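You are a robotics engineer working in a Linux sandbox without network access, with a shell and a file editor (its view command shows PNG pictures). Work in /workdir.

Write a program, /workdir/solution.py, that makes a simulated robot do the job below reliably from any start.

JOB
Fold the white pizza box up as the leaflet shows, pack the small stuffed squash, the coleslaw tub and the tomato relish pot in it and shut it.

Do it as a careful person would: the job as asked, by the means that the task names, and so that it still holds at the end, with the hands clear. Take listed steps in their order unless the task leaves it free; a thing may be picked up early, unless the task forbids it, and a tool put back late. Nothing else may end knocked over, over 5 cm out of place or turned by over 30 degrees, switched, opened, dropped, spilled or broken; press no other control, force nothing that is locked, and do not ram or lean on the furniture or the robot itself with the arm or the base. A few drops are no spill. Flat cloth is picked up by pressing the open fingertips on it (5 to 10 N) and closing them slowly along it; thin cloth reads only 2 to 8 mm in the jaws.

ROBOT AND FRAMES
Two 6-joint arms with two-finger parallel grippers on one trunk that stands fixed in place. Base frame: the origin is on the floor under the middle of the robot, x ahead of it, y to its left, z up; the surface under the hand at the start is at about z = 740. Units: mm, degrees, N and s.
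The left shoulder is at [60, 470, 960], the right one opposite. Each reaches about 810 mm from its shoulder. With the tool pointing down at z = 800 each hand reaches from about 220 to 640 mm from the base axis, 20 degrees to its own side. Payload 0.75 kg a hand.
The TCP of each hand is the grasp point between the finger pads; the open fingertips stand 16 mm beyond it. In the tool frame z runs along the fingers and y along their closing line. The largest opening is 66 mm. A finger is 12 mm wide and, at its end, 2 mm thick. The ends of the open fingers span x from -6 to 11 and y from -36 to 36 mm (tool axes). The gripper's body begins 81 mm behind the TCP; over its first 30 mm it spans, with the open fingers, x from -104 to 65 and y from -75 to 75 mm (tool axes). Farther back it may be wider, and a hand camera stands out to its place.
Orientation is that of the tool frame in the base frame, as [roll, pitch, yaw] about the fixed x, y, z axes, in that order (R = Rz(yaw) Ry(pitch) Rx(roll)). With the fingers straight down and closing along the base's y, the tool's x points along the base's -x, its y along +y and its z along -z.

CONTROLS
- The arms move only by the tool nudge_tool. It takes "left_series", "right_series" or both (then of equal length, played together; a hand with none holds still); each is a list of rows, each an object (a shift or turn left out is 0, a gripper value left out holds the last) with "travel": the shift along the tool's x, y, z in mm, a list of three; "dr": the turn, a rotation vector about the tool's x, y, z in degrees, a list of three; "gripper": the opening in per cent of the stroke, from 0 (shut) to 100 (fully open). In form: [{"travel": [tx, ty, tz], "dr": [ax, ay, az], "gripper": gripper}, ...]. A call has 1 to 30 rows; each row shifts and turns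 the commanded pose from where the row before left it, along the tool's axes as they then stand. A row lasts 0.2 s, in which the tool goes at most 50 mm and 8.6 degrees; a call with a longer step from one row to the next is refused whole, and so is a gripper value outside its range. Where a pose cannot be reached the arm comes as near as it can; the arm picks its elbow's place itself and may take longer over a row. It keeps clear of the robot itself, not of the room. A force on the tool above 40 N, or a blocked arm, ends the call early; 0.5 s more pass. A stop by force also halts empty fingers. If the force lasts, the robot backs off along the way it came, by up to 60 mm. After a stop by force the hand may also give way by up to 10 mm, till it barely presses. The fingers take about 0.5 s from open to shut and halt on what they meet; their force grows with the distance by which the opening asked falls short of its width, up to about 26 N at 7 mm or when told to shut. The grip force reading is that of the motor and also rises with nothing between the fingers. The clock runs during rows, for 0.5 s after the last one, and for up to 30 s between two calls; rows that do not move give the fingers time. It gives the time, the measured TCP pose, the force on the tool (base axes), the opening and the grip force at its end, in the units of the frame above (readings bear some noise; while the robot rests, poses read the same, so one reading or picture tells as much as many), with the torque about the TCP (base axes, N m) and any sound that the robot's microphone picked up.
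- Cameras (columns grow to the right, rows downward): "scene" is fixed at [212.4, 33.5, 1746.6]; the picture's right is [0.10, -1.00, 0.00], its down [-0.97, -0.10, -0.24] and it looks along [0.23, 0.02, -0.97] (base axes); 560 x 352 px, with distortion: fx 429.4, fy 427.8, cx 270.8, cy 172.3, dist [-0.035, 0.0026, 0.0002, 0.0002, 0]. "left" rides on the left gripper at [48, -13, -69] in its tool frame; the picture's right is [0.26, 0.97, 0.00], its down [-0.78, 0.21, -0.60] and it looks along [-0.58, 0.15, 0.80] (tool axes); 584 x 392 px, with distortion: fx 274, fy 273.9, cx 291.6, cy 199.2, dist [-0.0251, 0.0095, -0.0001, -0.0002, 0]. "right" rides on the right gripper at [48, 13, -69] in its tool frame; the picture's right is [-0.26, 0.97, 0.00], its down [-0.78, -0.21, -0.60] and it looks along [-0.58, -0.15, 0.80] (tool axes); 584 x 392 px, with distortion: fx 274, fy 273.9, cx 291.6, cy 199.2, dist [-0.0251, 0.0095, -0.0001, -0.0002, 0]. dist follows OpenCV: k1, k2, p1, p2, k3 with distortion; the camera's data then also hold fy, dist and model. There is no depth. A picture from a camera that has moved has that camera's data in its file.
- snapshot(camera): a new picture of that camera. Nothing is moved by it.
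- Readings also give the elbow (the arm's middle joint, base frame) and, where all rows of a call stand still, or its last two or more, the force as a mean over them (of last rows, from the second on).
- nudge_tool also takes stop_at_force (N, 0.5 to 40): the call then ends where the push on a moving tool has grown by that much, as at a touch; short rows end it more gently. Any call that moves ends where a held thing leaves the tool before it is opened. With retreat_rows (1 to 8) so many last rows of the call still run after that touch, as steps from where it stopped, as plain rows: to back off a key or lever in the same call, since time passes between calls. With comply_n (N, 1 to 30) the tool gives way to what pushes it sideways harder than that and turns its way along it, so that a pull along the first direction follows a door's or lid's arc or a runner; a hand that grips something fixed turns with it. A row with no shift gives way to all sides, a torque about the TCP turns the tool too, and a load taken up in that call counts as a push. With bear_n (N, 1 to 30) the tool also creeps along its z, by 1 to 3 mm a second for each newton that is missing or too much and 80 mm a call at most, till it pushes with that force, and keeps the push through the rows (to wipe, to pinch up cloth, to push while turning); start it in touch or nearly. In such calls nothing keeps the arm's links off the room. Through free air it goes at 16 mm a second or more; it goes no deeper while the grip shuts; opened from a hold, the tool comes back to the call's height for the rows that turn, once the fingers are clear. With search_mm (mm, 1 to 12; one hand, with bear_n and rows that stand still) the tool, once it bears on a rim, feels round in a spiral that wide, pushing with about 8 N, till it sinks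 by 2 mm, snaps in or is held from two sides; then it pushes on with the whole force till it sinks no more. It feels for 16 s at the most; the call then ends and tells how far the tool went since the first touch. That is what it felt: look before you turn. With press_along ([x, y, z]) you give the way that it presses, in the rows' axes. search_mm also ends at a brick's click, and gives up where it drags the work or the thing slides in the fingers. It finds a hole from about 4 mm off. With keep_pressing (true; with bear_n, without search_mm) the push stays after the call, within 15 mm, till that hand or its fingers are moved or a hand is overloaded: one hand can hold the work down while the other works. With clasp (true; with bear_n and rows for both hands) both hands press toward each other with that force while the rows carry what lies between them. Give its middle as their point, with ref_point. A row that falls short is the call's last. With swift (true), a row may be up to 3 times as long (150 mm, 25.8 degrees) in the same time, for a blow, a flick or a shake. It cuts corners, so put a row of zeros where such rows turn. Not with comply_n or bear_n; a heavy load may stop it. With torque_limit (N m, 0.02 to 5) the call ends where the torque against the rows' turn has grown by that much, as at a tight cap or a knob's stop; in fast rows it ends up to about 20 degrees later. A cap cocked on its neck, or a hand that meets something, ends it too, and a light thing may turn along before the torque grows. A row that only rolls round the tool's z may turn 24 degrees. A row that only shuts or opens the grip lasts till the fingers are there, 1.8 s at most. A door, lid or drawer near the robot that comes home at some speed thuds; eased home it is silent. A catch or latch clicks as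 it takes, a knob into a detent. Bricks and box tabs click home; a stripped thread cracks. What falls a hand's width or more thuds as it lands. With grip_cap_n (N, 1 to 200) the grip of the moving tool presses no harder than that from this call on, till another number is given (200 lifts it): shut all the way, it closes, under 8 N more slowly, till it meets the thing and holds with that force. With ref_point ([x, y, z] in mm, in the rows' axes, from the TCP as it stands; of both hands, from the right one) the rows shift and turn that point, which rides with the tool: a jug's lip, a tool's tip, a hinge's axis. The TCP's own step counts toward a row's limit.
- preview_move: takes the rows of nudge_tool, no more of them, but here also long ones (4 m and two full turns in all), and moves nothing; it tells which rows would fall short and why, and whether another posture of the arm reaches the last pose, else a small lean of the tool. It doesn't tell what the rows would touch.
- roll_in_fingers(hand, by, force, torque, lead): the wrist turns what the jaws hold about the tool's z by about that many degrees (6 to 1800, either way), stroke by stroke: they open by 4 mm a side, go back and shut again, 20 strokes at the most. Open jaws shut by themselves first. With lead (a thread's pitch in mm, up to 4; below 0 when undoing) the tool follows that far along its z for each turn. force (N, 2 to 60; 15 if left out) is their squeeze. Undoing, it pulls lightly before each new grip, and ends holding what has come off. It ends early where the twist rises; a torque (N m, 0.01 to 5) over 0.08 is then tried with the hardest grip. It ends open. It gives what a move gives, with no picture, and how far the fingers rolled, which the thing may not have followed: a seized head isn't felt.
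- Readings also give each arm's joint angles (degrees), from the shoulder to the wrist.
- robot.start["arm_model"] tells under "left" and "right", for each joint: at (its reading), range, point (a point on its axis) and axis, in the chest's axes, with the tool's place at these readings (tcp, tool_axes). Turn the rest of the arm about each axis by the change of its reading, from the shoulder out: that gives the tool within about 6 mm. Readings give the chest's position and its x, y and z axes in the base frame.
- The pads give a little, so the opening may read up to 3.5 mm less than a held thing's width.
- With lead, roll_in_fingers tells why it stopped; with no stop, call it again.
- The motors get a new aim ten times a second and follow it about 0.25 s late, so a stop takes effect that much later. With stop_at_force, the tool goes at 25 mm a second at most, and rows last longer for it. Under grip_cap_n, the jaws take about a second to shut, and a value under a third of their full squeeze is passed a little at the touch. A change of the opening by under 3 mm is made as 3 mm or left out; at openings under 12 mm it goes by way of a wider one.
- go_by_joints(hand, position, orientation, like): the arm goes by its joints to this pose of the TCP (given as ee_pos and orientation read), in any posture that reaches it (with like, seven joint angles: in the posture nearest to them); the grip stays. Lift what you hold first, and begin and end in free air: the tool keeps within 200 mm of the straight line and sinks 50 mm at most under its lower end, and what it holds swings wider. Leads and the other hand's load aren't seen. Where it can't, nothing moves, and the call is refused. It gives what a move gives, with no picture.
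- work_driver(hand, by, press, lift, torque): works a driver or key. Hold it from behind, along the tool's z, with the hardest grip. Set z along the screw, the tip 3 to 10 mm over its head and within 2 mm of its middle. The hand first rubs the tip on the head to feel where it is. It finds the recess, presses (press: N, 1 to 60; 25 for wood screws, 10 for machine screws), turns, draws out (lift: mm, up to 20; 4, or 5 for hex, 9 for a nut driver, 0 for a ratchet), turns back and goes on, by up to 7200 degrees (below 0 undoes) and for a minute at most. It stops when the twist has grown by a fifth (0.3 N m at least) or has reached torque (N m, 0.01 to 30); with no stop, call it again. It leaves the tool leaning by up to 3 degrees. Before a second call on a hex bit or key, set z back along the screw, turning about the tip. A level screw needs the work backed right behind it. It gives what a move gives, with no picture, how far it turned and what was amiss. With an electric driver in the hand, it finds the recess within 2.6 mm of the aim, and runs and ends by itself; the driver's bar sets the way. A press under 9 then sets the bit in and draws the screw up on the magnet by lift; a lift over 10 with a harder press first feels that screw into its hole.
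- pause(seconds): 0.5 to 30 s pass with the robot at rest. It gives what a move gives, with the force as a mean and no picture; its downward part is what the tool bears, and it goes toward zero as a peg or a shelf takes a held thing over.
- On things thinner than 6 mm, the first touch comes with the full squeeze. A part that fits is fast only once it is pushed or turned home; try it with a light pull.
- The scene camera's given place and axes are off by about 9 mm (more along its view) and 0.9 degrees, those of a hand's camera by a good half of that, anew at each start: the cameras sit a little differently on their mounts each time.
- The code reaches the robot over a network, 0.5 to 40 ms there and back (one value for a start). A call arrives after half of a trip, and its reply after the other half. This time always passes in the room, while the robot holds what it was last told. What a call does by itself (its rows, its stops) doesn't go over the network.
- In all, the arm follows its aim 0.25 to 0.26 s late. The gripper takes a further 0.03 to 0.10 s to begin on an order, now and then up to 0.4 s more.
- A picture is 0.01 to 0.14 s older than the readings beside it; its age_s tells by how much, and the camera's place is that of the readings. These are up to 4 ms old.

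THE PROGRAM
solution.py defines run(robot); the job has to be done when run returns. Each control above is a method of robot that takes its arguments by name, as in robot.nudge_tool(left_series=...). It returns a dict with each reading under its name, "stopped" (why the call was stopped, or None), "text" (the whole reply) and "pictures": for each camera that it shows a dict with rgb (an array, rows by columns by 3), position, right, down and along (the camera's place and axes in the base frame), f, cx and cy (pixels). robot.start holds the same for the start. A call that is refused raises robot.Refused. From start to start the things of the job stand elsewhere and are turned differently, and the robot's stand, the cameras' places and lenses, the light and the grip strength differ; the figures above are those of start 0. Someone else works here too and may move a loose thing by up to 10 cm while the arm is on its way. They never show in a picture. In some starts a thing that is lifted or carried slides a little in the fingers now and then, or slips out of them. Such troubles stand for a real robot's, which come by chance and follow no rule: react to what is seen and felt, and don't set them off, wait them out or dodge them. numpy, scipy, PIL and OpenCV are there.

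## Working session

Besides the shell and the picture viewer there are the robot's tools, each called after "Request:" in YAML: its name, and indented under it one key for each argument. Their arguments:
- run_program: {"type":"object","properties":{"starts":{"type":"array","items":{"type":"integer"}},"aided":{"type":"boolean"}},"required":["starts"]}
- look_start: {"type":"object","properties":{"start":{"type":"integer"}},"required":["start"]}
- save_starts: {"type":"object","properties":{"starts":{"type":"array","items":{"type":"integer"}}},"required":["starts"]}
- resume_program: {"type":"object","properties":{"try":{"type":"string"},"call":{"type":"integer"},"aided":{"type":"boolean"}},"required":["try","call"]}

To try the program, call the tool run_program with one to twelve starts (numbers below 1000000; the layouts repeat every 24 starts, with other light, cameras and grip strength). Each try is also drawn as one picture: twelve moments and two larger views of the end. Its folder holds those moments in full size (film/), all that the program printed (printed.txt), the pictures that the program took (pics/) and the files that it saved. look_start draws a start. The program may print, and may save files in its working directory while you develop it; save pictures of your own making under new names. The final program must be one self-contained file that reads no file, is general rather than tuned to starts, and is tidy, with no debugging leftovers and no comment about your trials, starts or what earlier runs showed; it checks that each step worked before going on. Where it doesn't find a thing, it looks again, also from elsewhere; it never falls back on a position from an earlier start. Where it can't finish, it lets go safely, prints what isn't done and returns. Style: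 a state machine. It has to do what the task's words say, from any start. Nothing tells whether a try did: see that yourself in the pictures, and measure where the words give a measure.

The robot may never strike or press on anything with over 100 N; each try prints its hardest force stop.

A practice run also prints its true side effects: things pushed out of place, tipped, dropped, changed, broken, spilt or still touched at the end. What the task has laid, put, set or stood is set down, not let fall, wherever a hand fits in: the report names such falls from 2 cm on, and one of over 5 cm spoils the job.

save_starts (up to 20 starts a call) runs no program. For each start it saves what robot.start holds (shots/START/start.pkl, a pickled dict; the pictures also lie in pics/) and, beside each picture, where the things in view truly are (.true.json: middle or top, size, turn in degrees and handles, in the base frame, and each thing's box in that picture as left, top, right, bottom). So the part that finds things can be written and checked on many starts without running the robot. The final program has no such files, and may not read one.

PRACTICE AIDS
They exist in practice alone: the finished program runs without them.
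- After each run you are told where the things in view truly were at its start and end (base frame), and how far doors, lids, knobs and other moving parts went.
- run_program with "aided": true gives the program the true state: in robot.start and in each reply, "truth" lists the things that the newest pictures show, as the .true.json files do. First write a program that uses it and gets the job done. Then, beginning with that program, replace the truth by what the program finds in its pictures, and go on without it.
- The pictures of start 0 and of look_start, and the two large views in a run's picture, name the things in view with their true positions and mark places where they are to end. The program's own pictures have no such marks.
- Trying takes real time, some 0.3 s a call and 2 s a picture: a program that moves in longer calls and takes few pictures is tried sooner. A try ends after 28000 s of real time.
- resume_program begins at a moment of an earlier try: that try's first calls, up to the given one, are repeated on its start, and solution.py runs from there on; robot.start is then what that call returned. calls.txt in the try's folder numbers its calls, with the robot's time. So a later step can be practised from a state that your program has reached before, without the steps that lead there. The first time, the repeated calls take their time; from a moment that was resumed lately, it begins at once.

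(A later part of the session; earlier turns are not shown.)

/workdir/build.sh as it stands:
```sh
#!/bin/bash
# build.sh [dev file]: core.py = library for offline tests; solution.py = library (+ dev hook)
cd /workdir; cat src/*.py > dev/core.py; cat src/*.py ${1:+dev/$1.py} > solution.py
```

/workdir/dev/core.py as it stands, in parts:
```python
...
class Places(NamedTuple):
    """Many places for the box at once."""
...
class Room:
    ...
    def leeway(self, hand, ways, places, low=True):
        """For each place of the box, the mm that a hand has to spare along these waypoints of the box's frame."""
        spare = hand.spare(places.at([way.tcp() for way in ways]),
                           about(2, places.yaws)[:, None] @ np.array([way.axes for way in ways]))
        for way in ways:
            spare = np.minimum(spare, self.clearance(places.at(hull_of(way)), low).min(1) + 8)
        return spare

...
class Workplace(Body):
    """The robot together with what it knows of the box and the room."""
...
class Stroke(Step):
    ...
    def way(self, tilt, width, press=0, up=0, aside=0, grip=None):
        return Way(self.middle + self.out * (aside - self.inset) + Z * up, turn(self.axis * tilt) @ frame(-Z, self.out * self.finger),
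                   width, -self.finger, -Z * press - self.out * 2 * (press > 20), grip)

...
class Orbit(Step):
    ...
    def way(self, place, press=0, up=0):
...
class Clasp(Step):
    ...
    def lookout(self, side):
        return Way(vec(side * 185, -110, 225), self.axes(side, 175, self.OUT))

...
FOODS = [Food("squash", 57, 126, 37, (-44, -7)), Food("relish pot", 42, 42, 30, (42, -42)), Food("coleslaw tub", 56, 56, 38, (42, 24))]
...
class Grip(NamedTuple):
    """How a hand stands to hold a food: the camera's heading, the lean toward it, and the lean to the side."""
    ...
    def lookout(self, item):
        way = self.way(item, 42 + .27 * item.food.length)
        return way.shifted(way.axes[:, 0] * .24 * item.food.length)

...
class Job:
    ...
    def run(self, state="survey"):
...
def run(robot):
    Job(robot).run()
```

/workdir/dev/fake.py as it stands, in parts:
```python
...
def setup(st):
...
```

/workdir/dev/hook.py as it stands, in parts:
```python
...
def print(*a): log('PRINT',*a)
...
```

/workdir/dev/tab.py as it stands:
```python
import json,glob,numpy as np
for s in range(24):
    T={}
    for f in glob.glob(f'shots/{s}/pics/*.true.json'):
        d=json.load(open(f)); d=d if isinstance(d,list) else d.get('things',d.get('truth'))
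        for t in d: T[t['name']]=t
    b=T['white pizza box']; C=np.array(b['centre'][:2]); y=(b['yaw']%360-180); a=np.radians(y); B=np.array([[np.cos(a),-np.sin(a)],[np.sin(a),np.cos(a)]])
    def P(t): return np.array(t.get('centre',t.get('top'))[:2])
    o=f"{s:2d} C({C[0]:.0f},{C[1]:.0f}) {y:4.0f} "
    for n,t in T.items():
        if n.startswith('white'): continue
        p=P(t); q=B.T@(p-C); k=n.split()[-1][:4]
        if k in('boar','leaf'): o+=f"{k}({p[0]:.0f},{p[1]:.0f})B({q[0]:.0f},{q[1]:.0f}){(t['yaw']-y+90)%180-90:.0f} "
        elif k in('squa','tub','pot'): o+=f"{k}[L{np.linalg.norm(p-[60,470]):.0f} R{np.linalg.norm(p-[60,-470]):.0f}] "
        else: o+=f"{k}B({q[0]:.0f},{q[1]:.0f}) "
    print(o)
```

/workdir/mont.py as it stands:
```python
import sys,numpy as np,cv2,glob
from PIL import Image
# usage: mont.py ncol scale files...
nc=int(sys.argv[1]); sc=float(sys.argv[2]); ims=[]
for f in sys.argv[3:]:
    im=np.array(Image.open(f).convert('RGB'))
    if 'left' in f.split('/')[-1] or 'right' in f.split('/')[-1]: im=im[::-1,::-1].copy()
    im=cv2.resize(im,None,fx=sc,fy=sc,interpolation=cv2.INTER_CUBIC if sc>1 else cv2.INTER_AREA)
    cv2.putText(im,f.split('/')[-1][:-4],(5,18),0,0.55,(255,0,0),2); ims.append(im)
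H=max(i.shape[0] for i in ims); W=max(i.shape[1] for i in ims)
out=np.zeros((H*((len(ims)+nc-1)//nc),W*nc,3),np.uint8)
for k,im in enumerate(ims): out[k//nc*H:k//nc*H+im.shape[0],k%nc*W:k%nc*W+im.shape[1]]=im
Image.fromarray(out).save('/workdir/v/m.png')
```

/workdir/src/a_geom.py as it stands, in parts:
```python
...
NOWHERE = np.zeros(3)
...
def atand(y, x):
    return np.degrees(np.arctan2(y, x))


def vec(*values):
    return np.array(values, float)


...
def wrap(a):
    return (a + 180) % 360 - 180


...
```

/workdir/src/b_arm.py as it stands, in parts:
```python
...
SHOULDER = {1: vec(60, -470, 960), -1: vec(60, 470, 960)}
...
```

```bash
cd /workdir; cat dev/fake.py dev/hook.py res.py sum.py; python3 dev/tab.py
```

```text
# planner dry run with a perfect robot: fake.py [-v] starts...
from core import *
import core,pickle,sys,time,glob,json
np.set_printoptions(precision=0,suppress=True,linewidth=200)
class Robot:
    class Refused(Exception): pass
    def __init__(s,st):
        s.start=pickle.load(open(f'../shots/{st}/start.pkl','rb')); s.t=0; s.calls=0
        s.p={h:[vec(*s.start[h+'_ee_pos']),Rotation.from_euler('xyz',s.start[h+'_orientation'],degrees=True).as_matrix(),66.] for h in('left','right')}
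    def reply(s):
        r=dict(text='',stopped=None); s.calls+=1
        for h,(p,R,w) in s.p.items(): r.update({h+'_ee_pos':p,h+'_orientation':Rotation.from_matrix(R).as_euler('xyz',degrees=True),h+'_opening':w,h+'_contact_force':[0,0,0]})
        return r
    def pause(s,seconds): s.t+=seconds; return s.reply()
    def nudge_tool(s,**k):
        for h in s.p:
            for row in k.get(h+'_series',[]):
                p,R,w=s.p[h]; s.p[h]=[p+R@row['travel'],R@turn(row.get('dr',[0,0,0])),max(row['gripper']*.66,3) if 'gripper' in row else w]
        s.t+=.5+.2*max(len(v) for n,v in k.items() if n.endswith('series')); return s.reply()
core.COMPLIANCE[:]=0; core.BACKLASH[:]=1e-6
def see(s,hand,doubts=None): s.box=s.box._replace(doubts=np.full(15,1.)); s.robot.t+=1; return True
Workplace.see=see
def expect(s,panel,angle,beside=()):
    b=s.box; a=b.angles[panel]
    if panel in(1,2):
        angle=min(angle,83); b=b.moved(b.axes@X*(4 if panel==1 else -7))
    if panel==7: angle=min(angle,44); b=b.moved(b.axes@Y*-5)
    s.box=b.bent(panel,angle,1)
Workplace.expect=expect
core.Stroke.rock=lambda s,w:-2.4
_l=Lock.carry_out
def lock(s,w):
    _l(s,w)
Lock.carry_out=lock
Workplace.align=lambda s,h:None
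def decide(s,h,sh): s.box=sh[0]._replace(doubts=np.full(15,1.))
Workplace.decide=decide
def calibrate(s,h):
    n=len(list(s.viewpoints(h))); h.calibrated=True
    if n<5: OUT.append('views%d'%n)
Workplace.calibrate=calibrate
def find_food(s,foods):
    s.park(s.hands.values(),s.ceiling())
    for f in foods: s.items[f]=s.true[f]
Workplace.find_food=find_food
Workplace.spot=lambda s,h,f,n,r:s.items[f]
def take(s,w,h):
    w.glide(h,[s.pick.way(s.item)]); OUT.append('%s%s%d/%d'%(s.item.food.name[:2],h.name[0].upper(),s.pick.tilt,s.pick.roll)); return 50
Pack.take=take
Pack.carry=lambda s,w,h,ways,**k:w.move(h,ways)
_seat=Lock.seat
def seat(s,w): _seat(s,w); w.heard='click'
Lock.seat=seat
core.print=lambda *a:OUT.append('"%s"'%a[0][-34:]) if 'shut.' not in a[0] and not (OUT and OUT[-1][1:-1]==a[0][-34:]) else 0
V='-v' in sys.argv; OUT=[]
_c=Workplace.choose
def choose(s,t,l=()):
    st=_c(s,t,l); m=st.margin(s,Places.of(s.box))[0]; n=type(st).__name__[:4]+str(getattr(st,'crease',[''])[0])
    if V: print('   ',n,'%.0f'%m,s.box.centre[:2],round(s.box.yaw))
    if m<25: OUT.append('%s!%.0f'%(n,m))
    return st
Workplace.choose=choose
for c in(Drag,Slide):
    def wrap_(f):
        def g(s,w,p): OUT.append('>%.0f,%.0f,%.0f'%(*p[-1].centre[:2],p[-1].yaw)); return f(s,w,p)
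        return g
    c.carry=wrap_(c.carry)
for n,f in list(vars(Job).items()):
    if callable(f) and f.__code__.co_argcount==1 and n[0]!='_' and n!='locked':
        def w_(f,n):
            def g(s):
                if getattr(s,'now',0)!=n: s.now=n; OUT.append(n.split('_')[-1][:5].upper())
                return f(s)
            return g
        setattr(Job,n,w_(f,n))
def setup(st):
    job=Job(Robot(st)); w=job.work; T=json.load(open(f'../shots/{st}/pics/000_scene.true.json'))['things']; b=T[0]; w.box=Box(vec(*b['centre'][:2],740),wrap(b['yaw']-180)); job.T=T
    f=sorted(sum((glob.glob(f'../runs/*_start{st+24*k}/room.pkl') for k in range(1)),[]))
    if f: w.room=Room.__new__(Room); vars(w.room).update(pickle.load(open(f[-1],'rb')))
    else:
        from t4 import room_for
        w.room=Room(w.box,[room_for(st)[2]])
    w.true={}
    for g in glob.glob(f'../shots/{st}/pics/*.true.json'):
        for t in json.load(open(g))['things']:
            for f in FOODS:
                if f.name in t['name']: w.true[f]=Item(f,vec(*t['centre'][:2],750),t['yaw']+90)
    w.park(w.hands.values(),80); return job
if __name__=='__main__':
  for st in [int(a) for a in sys.argv[1:] if a!='-v'] or range(24):
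    OUT.clear(); t0=time.process_time(); job=setup(st); b=job.work.box; job.run('raise_sides'); print(st,b.centre[:2],round(b.yaw),*OUT,'t=%.0f calls %d cpu %.1f'%(job.work.robot.t,job.work.robot.calls,time.process_time()-t0))


# ---- dev hook
import pickle, sys, time, zlib, traceback
np.set_printoptions(precision=1,suppress=True,linewidth=250,formatter={'float':lambda v:'%.1f'%v})
_N={'right side':1,'left side':2,'right front ear':3,'left front ear':4,'right back ear':5,'left back ear':6,'front wall':7,'wall top':8,'inner wall':9,'back wall':10,'lid':11,'right lid wing':12,'left lid wing':13,'lid flap':14}
_S='B ns fs nfe ffe nbe fbe fw wt iw bw l nw fwg fl'.split()
class D: calls=0; truth=None; ang=np.zeros(15); shown=np.zeros(15); t=0; box=None; tilt=0; pics=0; z=0; things={}; states=[]; shots=[]; work=None; stop=None
def log(*a):
    with open('out.txt','a') as f: f.write(' '.join(str(x) for x in a)+'\n')
_print=print
def print(*a): log('PRINT',*a)
def _truth(r):
    for t in r.get('truth') or []:
        n=t['name']
        if n=='white pizza box': D.box=Box(vec(*t['centre'][:2],740),wrap(t['yaw']-180)); D.tilt=t['tilt']; D.z=t['centre'][2]
        elif n[16:] in _N and n.startswith('white'): D.ang[_N[n[16:]]]=t['now']
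        elif 'centre' in t: D.things[n]=t
def _tr():
    o=[]
    for i in range(15):
        if abs(D.ang[i]-D.shown[i])>=1.5: o.append('%s=%.0f'%(_S[i],D.ang[i])); D.shown[i]=D.ang[i]
    if D.box is not None: o.append('box %.0f,%.0f %.0f'%(*D.box.centre[:2],D.box.yaw)+(' z%.0f t%.0f'%(D.z,D.tilt) if D.tilt or D.z>742 else ''))
    return ' '.join(o)
def _who():
    f=sys._getframe(2); o=[]
    while f and len(o)<2:
        if f.f_code.co_name not in('go','move','bear','glide','_go','<genexpr>','<listcomp>','_see'): o.append('%s:%d'%(f.f_code.co_name,f.f_lineno) if not o else f.f_code.co_name)
        f=f.f_back
    return '<'.join(o)
_take0=Body._take
def _take(s,r):
    D.calls+=1; D.t=r['time_s']; _take0(s,r); _truth(r); D.last=r
    if r['stopped']: log('  STOP',r['stopped'][:110])
    for l in r['text'].splitlines():
        if l.startswith('heard') or 'out of reach' in l: log('  ',l[:160])
Body._take=_take
_go0=Body.go
def _go(s,paths,*a,**k):
    ok=_go0(s,paths,*a,**k); o=[]
    for h,w in paths.items():
        b=s.box; tb=D.box or b
        o+=[h.name[0],'e',(h.pose()[0]-h.pose(h.aim.joints)[0])@b.axes,'tip',tb.local(h.tip(w[-1].finger)),'F',h.force@b.axes,'op %.1f/%.0f'%(h.opening,D.last[h.name+'_gripper_force'])]
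    log('   %d %s'%(D.calls,_who()),*o,_tr()); return ok
Body.go=_go
def _picture(s,c):
    r=s.robot.snapshot(camera=c); D.calls+=1; D.pics+=1; _truth(r); D.pic=r['pictures'][c]; D.cam=c; return D.pic
Body.picture=_picture
_fit0=Workplace.fit
def _fit(s,view,doubts):
    t0=time.process_time(); f=_fit0(s,view,doubts)
    D.shots.append(dict(n=D.pics,call=D.calls,cam=D.cam,lens={k:v for k,v in D.pic.items() if k!='rgb'},eye=view.eye,axes=view.axes,pivot=view.pivot,box=tuple(s.box),doubts=doubts,truth=D.box and tuple(D.box._replace(angles=D.ang.copy())))); pickle.dump(D.shots,open('shots.pkl','wb'))
    if not f: log('  LOOK %d %s FAILED'%(D.pics,D.cam),_tr()); return f
    b=f.box; o=[]
    for i in range(1,15):
        if s.box.doubts[i]>3 or abs(b.angles[i]-D.ang[i])>4: o.append('%s %.0f(%.0f)~%.1f'%(_S[i],b.angles[i],D.ang[i],b.doubts[i]))
    log('  LOOK %d %s %.0f %.2f blur %.1f'%(D.pics,D.cam,f.score,f.share,f.blur),'moved',s.box.local(b.centre)[:2],'%.1f'%(b.yaw-s.box.yaw),*(['err',D.box.local(b.centre)[:2],'%.1f'%(b.yaw-D.box.yaw)] if D.box else []),'rise %.1f'%(f.view.pivot-view.pivot)[2],rotvec(f.view.axes@view.axes.T)[:2],*o,'%.1fs'%(time.process_time()-t0))
    return f
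Workplace.fit=_fit
_cal0=Hand.calibrate
def _cal(s,si,box,known):
    log('  CAL',s.name,[('%.0f %.2f %.1f'%(f.score,f.share,f.blur)) for _,f in si],s.camera[0]); b=_cal0(s,si,box,known)
    log('  offsets',s.offsets,s.shift,'res',[np.round(b.at(*f.box.local(f.view.pivot))-s.pose(j)[0],1).tolist() for j,f in si],'err',D.box and D.box.local(b.centre),D.box and b.yaw-D.box.yaw); return b
Hand.calibrate=_cal
_choose0=Workplace.choose
def _choose(s,tasks,later=()):
    t0=time.process_time(); st=_choose0(s,tasks,later)
    log(' STEP',type(st).__name__,{k:(_S[v.panel] if k=='crease' else v) for k,v in vars(st).items() if k in('crease','finger','corner','middle','x','food')},'margin %.0f'%st.margin(s,Places.of(s.box))[0],'at',s.box.centre[:2],'%.0f'%s.box.yaw,'cpu %.1f'%(time.process_time()-t0)); return st
Workplace.choose=_choose
for _c in (Drag,Slide):
    def _wrap(f):
        def g(s,work,path): log(' CARRY',type(s).__name__,s.way.point,work.box.centre[:2],'%.0f'%work.box.yaw,'->',path[-1].centre[:2],'%.0f'%path[-1].yaw); return f(s,work,path)
        return g
    _c.carry=_wrap(_c.carry)
def _state(name,f):
    def g(s):
        log('== %s call %d t %.0f cpu %.0f'%(name,D.calls,D.t,time.process_time()),'angles',' '.join('%s=%.0f'%(_S[i],a) for i,a in enumerate(s.work.box.angles) if a>3))
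        w=s.work; r,room=w.robot,w.room; w.robot=w.room=None
        if room is not None and not getattr(D,'room',0): D.room=1; pickle.dump(vars(room),open('room.pkl','wb'))
        D.states.append((D.calls,name,_plain(s),D.ang.copy())); w.robot,w.room=r,room; pickle.dump(D.states,open('states.pkl','wb'))
        if name==D.stop: return 'done'
        return f(s)
    return g
def _plain(o):
    if isinstance(o,(Job,Workplace,Hand)): return ('obj',type(o).__name__,{k:_plain(v) for k,v in vars(o).items() if k!='hands'})
    if isinstance(o,tuple) and hasattr(o,'_fields'): return ('nt',type(o).__name__,[_plain(v) for v in o])
    if isinstance(o,dict): return {k:_plain(v) for k,v in o.items()}
    return copy.deepcopy(o)
def _unplain(o):
    if isinstance(o,tuple) and len(o)==3 and isinstance(o[0],str):
        c=globals()[o[1]]
        if o[0]=='nt': return c(*map(_unplain,o[2]))
        x=c.__new__(c); vars(x).update({k:_unplain(v) for k,v in o[2].items()}); return x
    if isinstance(o,dict): return {k:_unplain(v) for k,v in o.items()}
    return o
for _n,_f in list(vars(Job).items()):
    if callable(_f) and _f.__code__.co_argcount==1 and not _n.startswith('_') and _n not in ('locked',): setattr(Job,_n,_state(_n,_f))
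RESUME=None
def run(robot):
    _truth(robot.start)
    try:
        if RESUME:
            import base64
            (D.calls,name,st,D.ang),room=pickle.loads(zlib.decompress(base64.b64decode(RESUME))); old=_unplain(st); job=Job(robot); w=old.work
            w.robot=robot; w.hands={-1:w.left,1:w.right}; w.room=Room.__new__(Room); vars(w.room).update(room)
            for k,v in vars(job.work).items(): vars(w).setdefault(k,v)
            vars(job).update(vars(old)); job.run(name)
        else: Job(robot).run()
    except Exception: log(traceback.format_exc())
    log('END call %d t %.0f cpu %.0f'%(D.calls,D.t,time.process_time()),' '.join('%s=%.0f'%(_S[i],a) for i,a in enumerate(D.ang) if a>3))
# res.py RUN_DIR CALL [stop_state]: solution.py that resumes the state saved at that call
import sys,pickle,zlib,base64,subprocess,glob
d=glob.glob('runs/%s*'%sys.argv[1])[0]; S=[s for s in pickle.load(open(d+'/states.pkl','rb')) if s[0]==int(sys.argv[2])]
subprocess.run(['./build.sh','hook'])
open('solution.py','a').write('RESUME=%r\n'%base64.b64encode(zlib.compress(pickle.dumps((S[-1],pickle.load(open(d+'/room.pkl','rb'))))))+('D.stop=%r\n'%sys.argv[3] if len(sys.argv)>3 else '')); print(d,S[-1][:2])
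# sum.py RUN [starts]: one short line for each state visit
import sys,glob,re
for d in sorted(glob.glob('runs/%s_start*'%sys.argv[1]),key=lambda d:int(d.split('start')[1])):
    if sys.argv[2:] and d.split('start')[1] not in sys.argv[2:]: continue
    o=[]; last=None; cur=None
    for l in open(d+'/out.txt'):
        if l.startswith('=='):
            n,c=l.split()[1],l.split()[3]
            o.append(('\n  %s '%n.upper() if n!=last else '')+'|'+c); last=n
        elif l.startswith(' STEP'):
            m=re.search(r"STEP (\w+) (.*) margin (\S+)",l); c=re.search(r"'crease': '(\w+)'",l); cur=c and c[1]; o.append((cur or m[1][:3])+('!'+m[3] if int(m[3])<25 else ''))
        elif l.startswith(' CARRY'): m=re.search(r'CARRY (\w).*-> \[(\S+?)\.\d (\S+?)\.\d\] (\S+)',l); o.append('>%s%s,%s,%s'%m.groups())
        elif l.startswith('  LOOK'):
            if 'FAILED' in l: o.append('?')
            else:
                m=re.search(r'err \[(\S+) (\S+)\] (\S+)',l)
                if m and 'scene' not in l and (max(abs(float(m[1])),abs(float(m[2])))>9 or abs(float(m[3]))>3): o.append('ERR(%s,%s,%s)'%m.groups())
                for n,a,t in re.findall(r'(\w+) (-?\d+)\((-?\d+)\)~',l):
                    if n==cur or abs(int(a)-int(t))>9: o.append(('%s=%s'%(n,t) if n!=cur else t) +('' if abs(int(a)-int(t))<5 else '[est %s]'%a)) if not o[-1].endswith(']') or n==cur else 0
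        elif l.startswith('  STOP'): o.append('S'+(re.search(r'at (\d+) N',l)[1] if ' N ' in l else 'h'))
        elif l.startswith('PRINT'): o.append('"'+l.split(':')[-1].strip()[:40]+'"')
        elif l.startswith('   heard'): o.append('<'+l[10:].strip()[:24]+'>')
        elif l.startswith(('END','Trace')): o.append('\n  '+l.strip())
    print(d.split('start')[1],' '.join(o).replace(' |','|'))
 0 C(437,-16)   -5 squa[L550 R954] tub[L449 R868] pot[L391 R819] 
 1 C(479,-153)   11 squa[L697 R936] tub[L604 R839] pot[L549 R779] 
 2 C(384,-87)   -4 squa[L537 R852] tub[L434 R789] pot[L373 R755] boar(467,231)B(61,323)-85 
 3 C(396,-74)  -11 squa[L538 R843] tub[L430 R791] pot[L364 R765] boar(465,230)B(10,312)-84 
 4 C(427,-85)  -17 squa[L488 R839] tub[L414 R751] pot[L378 R700] 
 5 C(357,-168)    2 squa[L532 R706] tub[L431 R673] pot[L372 R663] boar(384,131)B(37,298)74 
 6 C(410,-210)    3 squa[L543 R729] tub[L464 R660] pot[L423 R623] boar(406,120)B(13,330)-89 
 7 C(320,-24)   -1 squa[L405 R826] tub[L514 R882] pot[L587 R924] boar(490,274)B(165,301)89 
 8 C(327,-151)   30 squa[L510 R719] tub[L419 R671] pot[L370 R650] boar(371,143)B(185,233)55 
 9 C(440,-197)  -14 squa[L579 R678] tub[L494 R619] pot[L448 R591] boar(400,71)B(-104,250)-80 
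10 C(411,-145)   -5 squa[L533 R751] tub[L444 R688] pot[L396 R657] boar(410,148)B(-27,292)-84 
11 C(427,-154)   -4 squa[L694 R865] tub[L595 R781] pot[L535 R731] 
12 C(422,-164)    0 squa[L621 R819] tub[L526 R741] pot[L471 R696] boar(518,147)B(96,311)-86 
13 C(411,-48)   23 squa[L505 R828] tub[L409 R764] pot[L355 R729] boar(430,224)B(124,243)71 
14 C(392,-203)  -11 squa[L472 R649] tub[L565 R700] pot[L630 R741] boar(434,96)B(-16,302)-86 
15 C(427,-47)   20 squa[L543 R871] tub[L425 R838] pot[L351 R825] boar(483,266)B(160,275)55 
16 C(346,-91)    7 squa[L494 R751] tub[L402 R700] pot[L352 R677] boar(378,173)B(64,258)81 
17 C(366,-7)   13 squa[L292 R770] tub[L384 R819] pot[L451 R857] boar(348,275)B(46,279)80 
18 C(511,-321)    9 squa[L652 R784] tub[L623 R667] pot[L616 R592] 
19 C(415,-232)   -6 squa[L619 R724] tub[L525 R659] pot[L472 R625] boar(461,81)B(13,316)-88 
20 C(437,-44)  -11 squa[L569 R878] tub[L465 R809] pot[L402 R771] boar(505,235)B(14,287)-77 
21 C(404,-35)    6 squa[L460 R817] tub[L562 R892] pot[L631 R945] boar(535,250)B(160,270)-90 
22 C(311,-292)   -2 squa[L559 R682] tub[L528 R580] pot[L521 R519] boar(394,50)B(71,345)-63 leaf(615,-341)B(306,-38)-85 
23 C(456,-147)    8 squa[L541 R832] tub[L451 R754] pot[L402 R711] boar(462,201)B(54,344)-89 
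```

```bash
cd /workdir; ./build.sh; cd dev; cat ed.py; cat > _g.py <<'E'
import sys,traceback
import fake
from fake import *
_lg=Workplace.let_go
def lg(s):
    tb=traceback.extract_tb(sys.exc_info()[2]); OUT.append('['+'<'.join('%s:%d'%(f.name,f.lineno) for f in tb[::-1][:6] if f.name not in('g','rows','_row','go','move'))+']'); raise SystemExit
Workplace.let_go=lg
for st in [int(a) for a in sys.argv[1:]] or range(24):
    OUT.clear(); job=setup(st); b=job.work.box
    try: job.run('raise_sides')
    except SystemExit: pass
    print(st,b.centre[:2],round(b.yaw),*OUT)
E
time (python3 _g.py 0 1 2 3 4 5 6 7 8 9 10 11 > /tmp/a.txt & python3 _g.py 12 13 14 15 16 17 18 19 20 21 22 23 > /tmp/b.txt; wait); cat /tmp/a.txt /tmp/b.txt
```

```text
def sub(f,a,b):
    f='/workdir/src/'+f+'.py' if '/' not in f else f
    s=open(f).read(); assert s.count(a)==1,(f,a,s.count(a)); open(f,'w').write(s.replace(a,b))
0 [437. -16.] -5 SIDES >408,-190,-5 >420,-190,-20 EARS >372,-230,0 ROLL FRONT FRONT EARS FLAPS >420,-50,0 LID PACK sqL27/0 >384,30,0 "the right arm does not reach there" [park:418<carry_out:1991<step:2073]
1 [ 479. -153.] 11 SIDES >384,-110,11 >384,-150,11 >444,-210,-40 EARS ROLL >468,-150,-40 >432,-110,40 FRONT FRONT EARS FLAPS >432,-70,10 >468,-70,-30 LID >408,-90,-10 views4 PACK "pack: the squash is out of reach" [pack:2131<run:2064]
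2 [384. -87.] -4 SIDES >432,-290,-30 EARS ROLL FRONT FRONT >408,-230,10 EARS FLAPS >372,-290,40 LID >348,-130,0 views2 PACK sqL27/0 >360,10,0 reL14/0 coL0/0 LID >384,-110,-50 LID HANDS
3 [396. -74.] -11 SIDES >444,-250,-30 EARS ROLL >396,-250,0 FRONT FRONT EARS FLAPS >528,-70,-20 LID >408,-90,-10 views4 PACK sqL27/0 >372,30,-10 "the right arm does not reach there" [park:418<carry_out:1991<step:2073]
4 [427. -85.] -17 SIDES >396,-70,-20 EARS >432,-70,-10 >384,-250,30 ROLL FRONT FRONT EARS FLAPS >468,-50,-20 LID >396,-90,0 views4 PACK sqL27/0 >360,10,0 reL14/0 coL0/0 LID >360,-110,-50 LID HANDS
5 [ 357. -168.] 2 SIDES >480,-450,40 EARS >384,-170,10 ROLL FRONT FRONT EARS FLAPS >360,-330,40 LID >348,-130,0 views2 PACK sqL27/0 >324,-30,-100 reL0/0 coL14/0 LID >360,-170,-60 LID HANDS
6 [ 410. -210.] 3 SIDES EARS >444,-190,-30 ROLL >396,-250,0 FRONT FRONT EARS FLAPS >360,-330,40 LID >348,-130,0 views2 PACK sqL27/0 reR14/0 coR27/0 LID >372,-130,-50 LID HANDS
7 [320. -24.] -1 SIDES >408,-170,-20 EARS >336,-190,10 ROLL FRONT FRONT EARS FLAPS >444,-30,-20 >468,10,-10 LID >384,-50,-10 PACK sqL14/0 >348,10,-10 "the right arm does not reach there" [park:418<carry_out:1991<step:2073]
8 [ 327. -151.] 30 SIDES Stro2!25 Stro2!25 Stro2!25 Stro2!25 >396,-170,20 EARS >348,-170,30 >396,-130,10 >336,-170,30 >456,-390,30 >492,-390,40 ROLL FRONT FRONT EARS FLAPS >444,-330,20 >432,-350,20 LID >384,-110,20 views3 PACK sqL27/0 >324,-30,-100 reL0/0 coL14/0 LID >336,-170,-60 LID HANDS
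9 [ 440. -197.] -14 SIDES >372,-210,-10 EARS >444,-210,-30 ROLL >396,-250,0 FRONT FRONT EARS FLAPS >324,-450,20 LID >336,-130,0 views2 PACK sqL27/0 reR14/0 coR27/0 LID >360,-170,-60 LID HANDS
10 [ 411. -145.] -5 SIDES >348,-130,-10 EARS >432,-130,-10 ROLL >408,-270,0 FRONT FRONT EARS FLAPS >372,-370,30 LID >408,-90,-10 views4 PACK sqL27/0 reR27/0 >312,-30,0 "the right arm does not reach there" [glide:385<travel:412]
11 [ 427. -154.] -4 SIDES >420,-150,-30 EARS >456,-150,-30 ROLL >360,-170,20 FRONT FRONT EARS FLAPS >528,-90,-40 LID >396,-90,-10 views4 PACK "pack: the squash is out of reach" [pack:2131<run:2064]
12 [ 422. -164.] 0 SIDES >456,-250,-30 EARS >420,-310,-10 ROLL FRONT FRONT EARS FLAPS >420,-370,20 LID >396,-90,0 views4 PACK sqL27/0 >396,-30,0 reL27/0 coL14/0 LID >420,-130,-60 "the right arm does not reach there" [glide:385<travel:412]
13 [411. -48.] 23 SIDES >468,-210,23 >468,-210,23 >396,-170,20 EARS >444,-50,10 ROLL >432,-170,30 FRONT FRONT EARS FLAPS >432,50,0 LID >420,-50,20 PACK sqL27/0 >360,30,20 reL14/0 coL0/0 LID >408,-130,-60 LID HANDS
14 [ 392. -203.] -11 SIDES >408,-190,-20 EARS >360,-230,0 ROLL FRONT FRONT EARS FLAPS >336,-450,20 LID >336,-130,0 views2 PACK sqL27/0 >312,-30,-10 "the right arm does not reach there" [park:418<carry_out:1991<step:2073]
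15 [427. -47.] 20 SIDES >468,-190,20 >468,-190,20 >468,-190,20 >468,-230,-40 EARS >528,-190,-20 ROLL >504,-190,40 FRONT FRONT EARS >552,-170,-20 FLAPS LID >432,-90,10 views3 PACK sqL27/0 >372,30,10 reL14/0 coL0/0 LID >432,-110,-60 "the right arm does not reach there" [glide:385<travel:412]
16 [346. -91.] 7 SIDES >360,-190,7 >408,-250,0 Stro1!24 EARS >324,-210,20 >408,-310,-20 Orbi!6 ROLL FRONT FRONT EARS FLAPS >336,-10,10 >336,-10,20 LID >372,-50,-10 PACK sqL14/0 >300,10,0 "the right arm does not reach there" [glide:385<travel:412]
17 [366.  -7.] 13 SIDES >420,-170,13 Stro1!25 >372,-190,13 >420,-210,-10 EARS >372,-190,30 >396,-30,10 ROLL >396,-190,20 FRONT FRONT EARS FLAPS >396,-110,10 LID views3 PACK sqL27/0 >360,10,10 reL14/0 coL0/0 LID >384,-150,-60 LID HANDS
18 [ 511. -321.] 9 SIDES >468,-290,-40 EARS ROLL >444,-370,-20 FRONT FRONT EARS FLAPS >420,-390,20 LID >396,-150,-10 views3 PACK >408,-170,-10 >408,-170,-10 >408,-170,-10 >408,-170,-10 "here is no room to work at the box" [choose:1271<choose:58<step:2073<pack:2132<run:2064]
19 [ 415. -232.] -6 SIDES >408,-190,-20 EARS >432,-190,-30 ROLL >396,-250,0 FRONT FRONT EARS FLAPS >372,-430,20 LID >348,-130,0 views2 PACK sqL27/0 reR27/0 coR27/0 LID >372,-170,-60 LID HANDS
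20 [437. -44.] -11 SIDES >420,-210,-11 >468,-270,-40 EARS ROLL >444,-370,-20 FRONT FRONT EARS FLAPS >552,-70,-20 LID >408,-90,-10 views4 PACK sqL27/0 >420,10,-10 "the right arm does not reach there" [withdraw:1240<carry:1033]
21 [404. -35.] 6 SIDES >396,-50,6 Stro1!18 Stro1!18 Stro1!12 >408,-110,20 >384,-190,30 >396,-210,20 EARS >432,-50,10 ROLL >420,-210,20 FRONT FRONT EARS FLAPS >456,10,-10 LID >432,-70,10 views3 PACK sqL27/0 >384,10,10 reL14/0 coL0/0 LID >372,-130,-50 LID HANDS
22 [ 311. -292.] -2 SIDES Stro2!19 >396,-250,-2 Stro1!13 Stro1!17 Stro1!21 EARS >312,-410,-2 >300,-410,10 >348,-290,-10 >384,-250,-10 Orbi!2 ROLL FRONT FRONT EARS FLAPS >300,-450,30 >312,-430,20 LID >300,-170,10 views2 PACK >336,-130,10 sqL27/0 reR0/0 coR14/0 LID >336,-170,10 >336,-190,-80 Clas!17 LID HANDS
23 [ 456. -147.] 8 SIDES >396,-190,8 >456,-210,-40 EARS ROLL >432,-170,10 FRONT FRONT >432,-230,20 EARS FLAPS >468,-70,-30 LID >432,-70,10 views3 PACK sqL27/0 >420,-10,10 reL27/0 coL14/0 LID >432,-130,-60 "the right arm does not reach there" [glide:385<travel:412]
real	1m36.921s
user	2m57.150s
sys	0m3.988s
```

```bash
cd /workdir/dev; cat > _h.py <<'E'
from fake import *
for st in (1,11,18,12,19,9):
    job=setup(st); w=job.work; it=w.true[FOODS[0]]; b=atand(*(it.foot-SHOULDER[-1])[1::-1])
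    print(st,'foot',it.foot,'head %.0f'%wrap(it.heading),'bearing %.0f'%b,'edge',w.room.edge)
    hd=it.heading if abs(wrap(it.heading-b))<90 else it.heading+180
    for tilt in (27,38,46):
        o=[]
        for roll in (0,9,-9,18,-18,27,-27):
            g=Grip(-1,hd,tilt,roll); o.append('%d:%s'%(roll,'/'.join('%.0f'%w.room.leeway(w.left,[x],Places(NOWHERE[None],vec(0)),low=False)[0] for x in (g.lookout(it),g.way(it),g.way(it,up=62)))))
        print('  ',tilt,*o)
E
python3 _h.py; cd ..; python3 mont.py 3 1 shots/1/pics/000_scene.png shots/11/pics/000_scene.png shots/18/pics/000_scene.png
```

```text
1 foot [706. 208. 750.] head 14 bearing -22 edge 304.0
   27 0:30/-59/-25 9:-30/-60/-27 -9:55/-60/-25 18:-36/-64/-32 -18:53/10/16 27:-44/-69/-38 -27:31/36/36
   38 0:59/-34/-5 9:38/-72/-37 -9:54/15/26 18:-3/-74/-41 -18:30/40/43 27:-60/-79/-46 -27:6/20/32
   46 0:68/-0/25 9:56/-55/-12 -9:48/28/42 18:36/-85/-50 -18:30/33/41 27:-17/-89/-55 -27:16/13/21
11 foot [672. 142. 750.] head 3 bearing -28 edge 256.0
   27 0:42/-59/-25 9:13/-60/-27 -9:61/-25/-16 18:-35/-64/-31 -18:50/18/21 27:-44/-69/-37 -27:32/37/38
   38 0:66/-0/16 9:53/-72/-37 -9:44/30/35 18:33/-75/-41 -18:21/36/48 27:-22/-79/-46 -27:-2/16/29
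   46 0:56/22/38 9:70/-9/21 -9:37/42/50 18:55/-77/-23 -18:19/22/31 27:32/-89/-55 -27:6/3/12
18 foot [597. 101. 750.] head 36 bearing -34 edge 300.0
   27 0:-29/-59/-25 9:-32/-60/-28 -9:30/-12/-3 18:-38/-63/-32 -18:63/41/39 27:-45/-68/-38 -27:60/56/61
   38 0:-48/-71/-36 9:-49/-71/-38 -9:30/-15/8 18:-53/-74/-42 -18:59/35/40 27:-59/-78/-47 -27:77/59/60
   46 0:-64/-81/-47 9:-65/-81/-48 -9:18/-29/10 18:-68/-83/-51 -18:51/17/38 27:-72/-86/-55 -27:70/42/56
12 foot [593. 152. 750.] head 4 bearing -31 edge 304.0
   27 0:75/62/60 9:74/47/44 -9:51/54/68 18:55/24/24 -18:28/34/48 27:31/-46/-20 -27:9/17/31
   38 0:58/56/67 9:80/67/67 -9:36/35/46 18:80/54/54 -18:15/14/25 27:65/25/39 -27:-1/-6/4
   46 0:57/51/58 9:74/69/76 -9:40/34/40 18:92/67/68 -18:28/19/22 27:81/44/57 -27:-10/11/7
19 foot [536.  75. 750.] head -4 bearing -40 edge 252.0
   27 0:76/63/61 9:74/48/45 -9:52/54/68 18:55/25/25 -18:28/33/48 27:30/-44/-18 -27:8/16/30
   38 0:60/57/68 9:81/68/67 -9:38/36/47 18:80/54/54 -18:16/15/26 27:64/25/39 -27:1/-5/5
   46 0:58/53/59 9:76/70/77 -9:42/36/41 18:93/67/68 -18:30/21/24 27:80/43/57 -27:-7/13/9
9 foot [475.  66. 750.] head -4 bearing -44 edge 200.0
   27 0:73/68/81 9:91/73/71 -9:48/45/59 18:73/57/56 -18:23/22/37 27:52/38/38 -27:-3/1/17
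   38 0:63/57/67 9:85/77/87 -9:43/37/46 18:93/75/75 -18:24/17/25 27:76/61/62 -27:9/4/5
   46 0:66/57/63 9:61/74/81 -9:51/42/46 18:57/85/86 -18:41/30/31 27:56/74/76 -27:-11/-0/20
```

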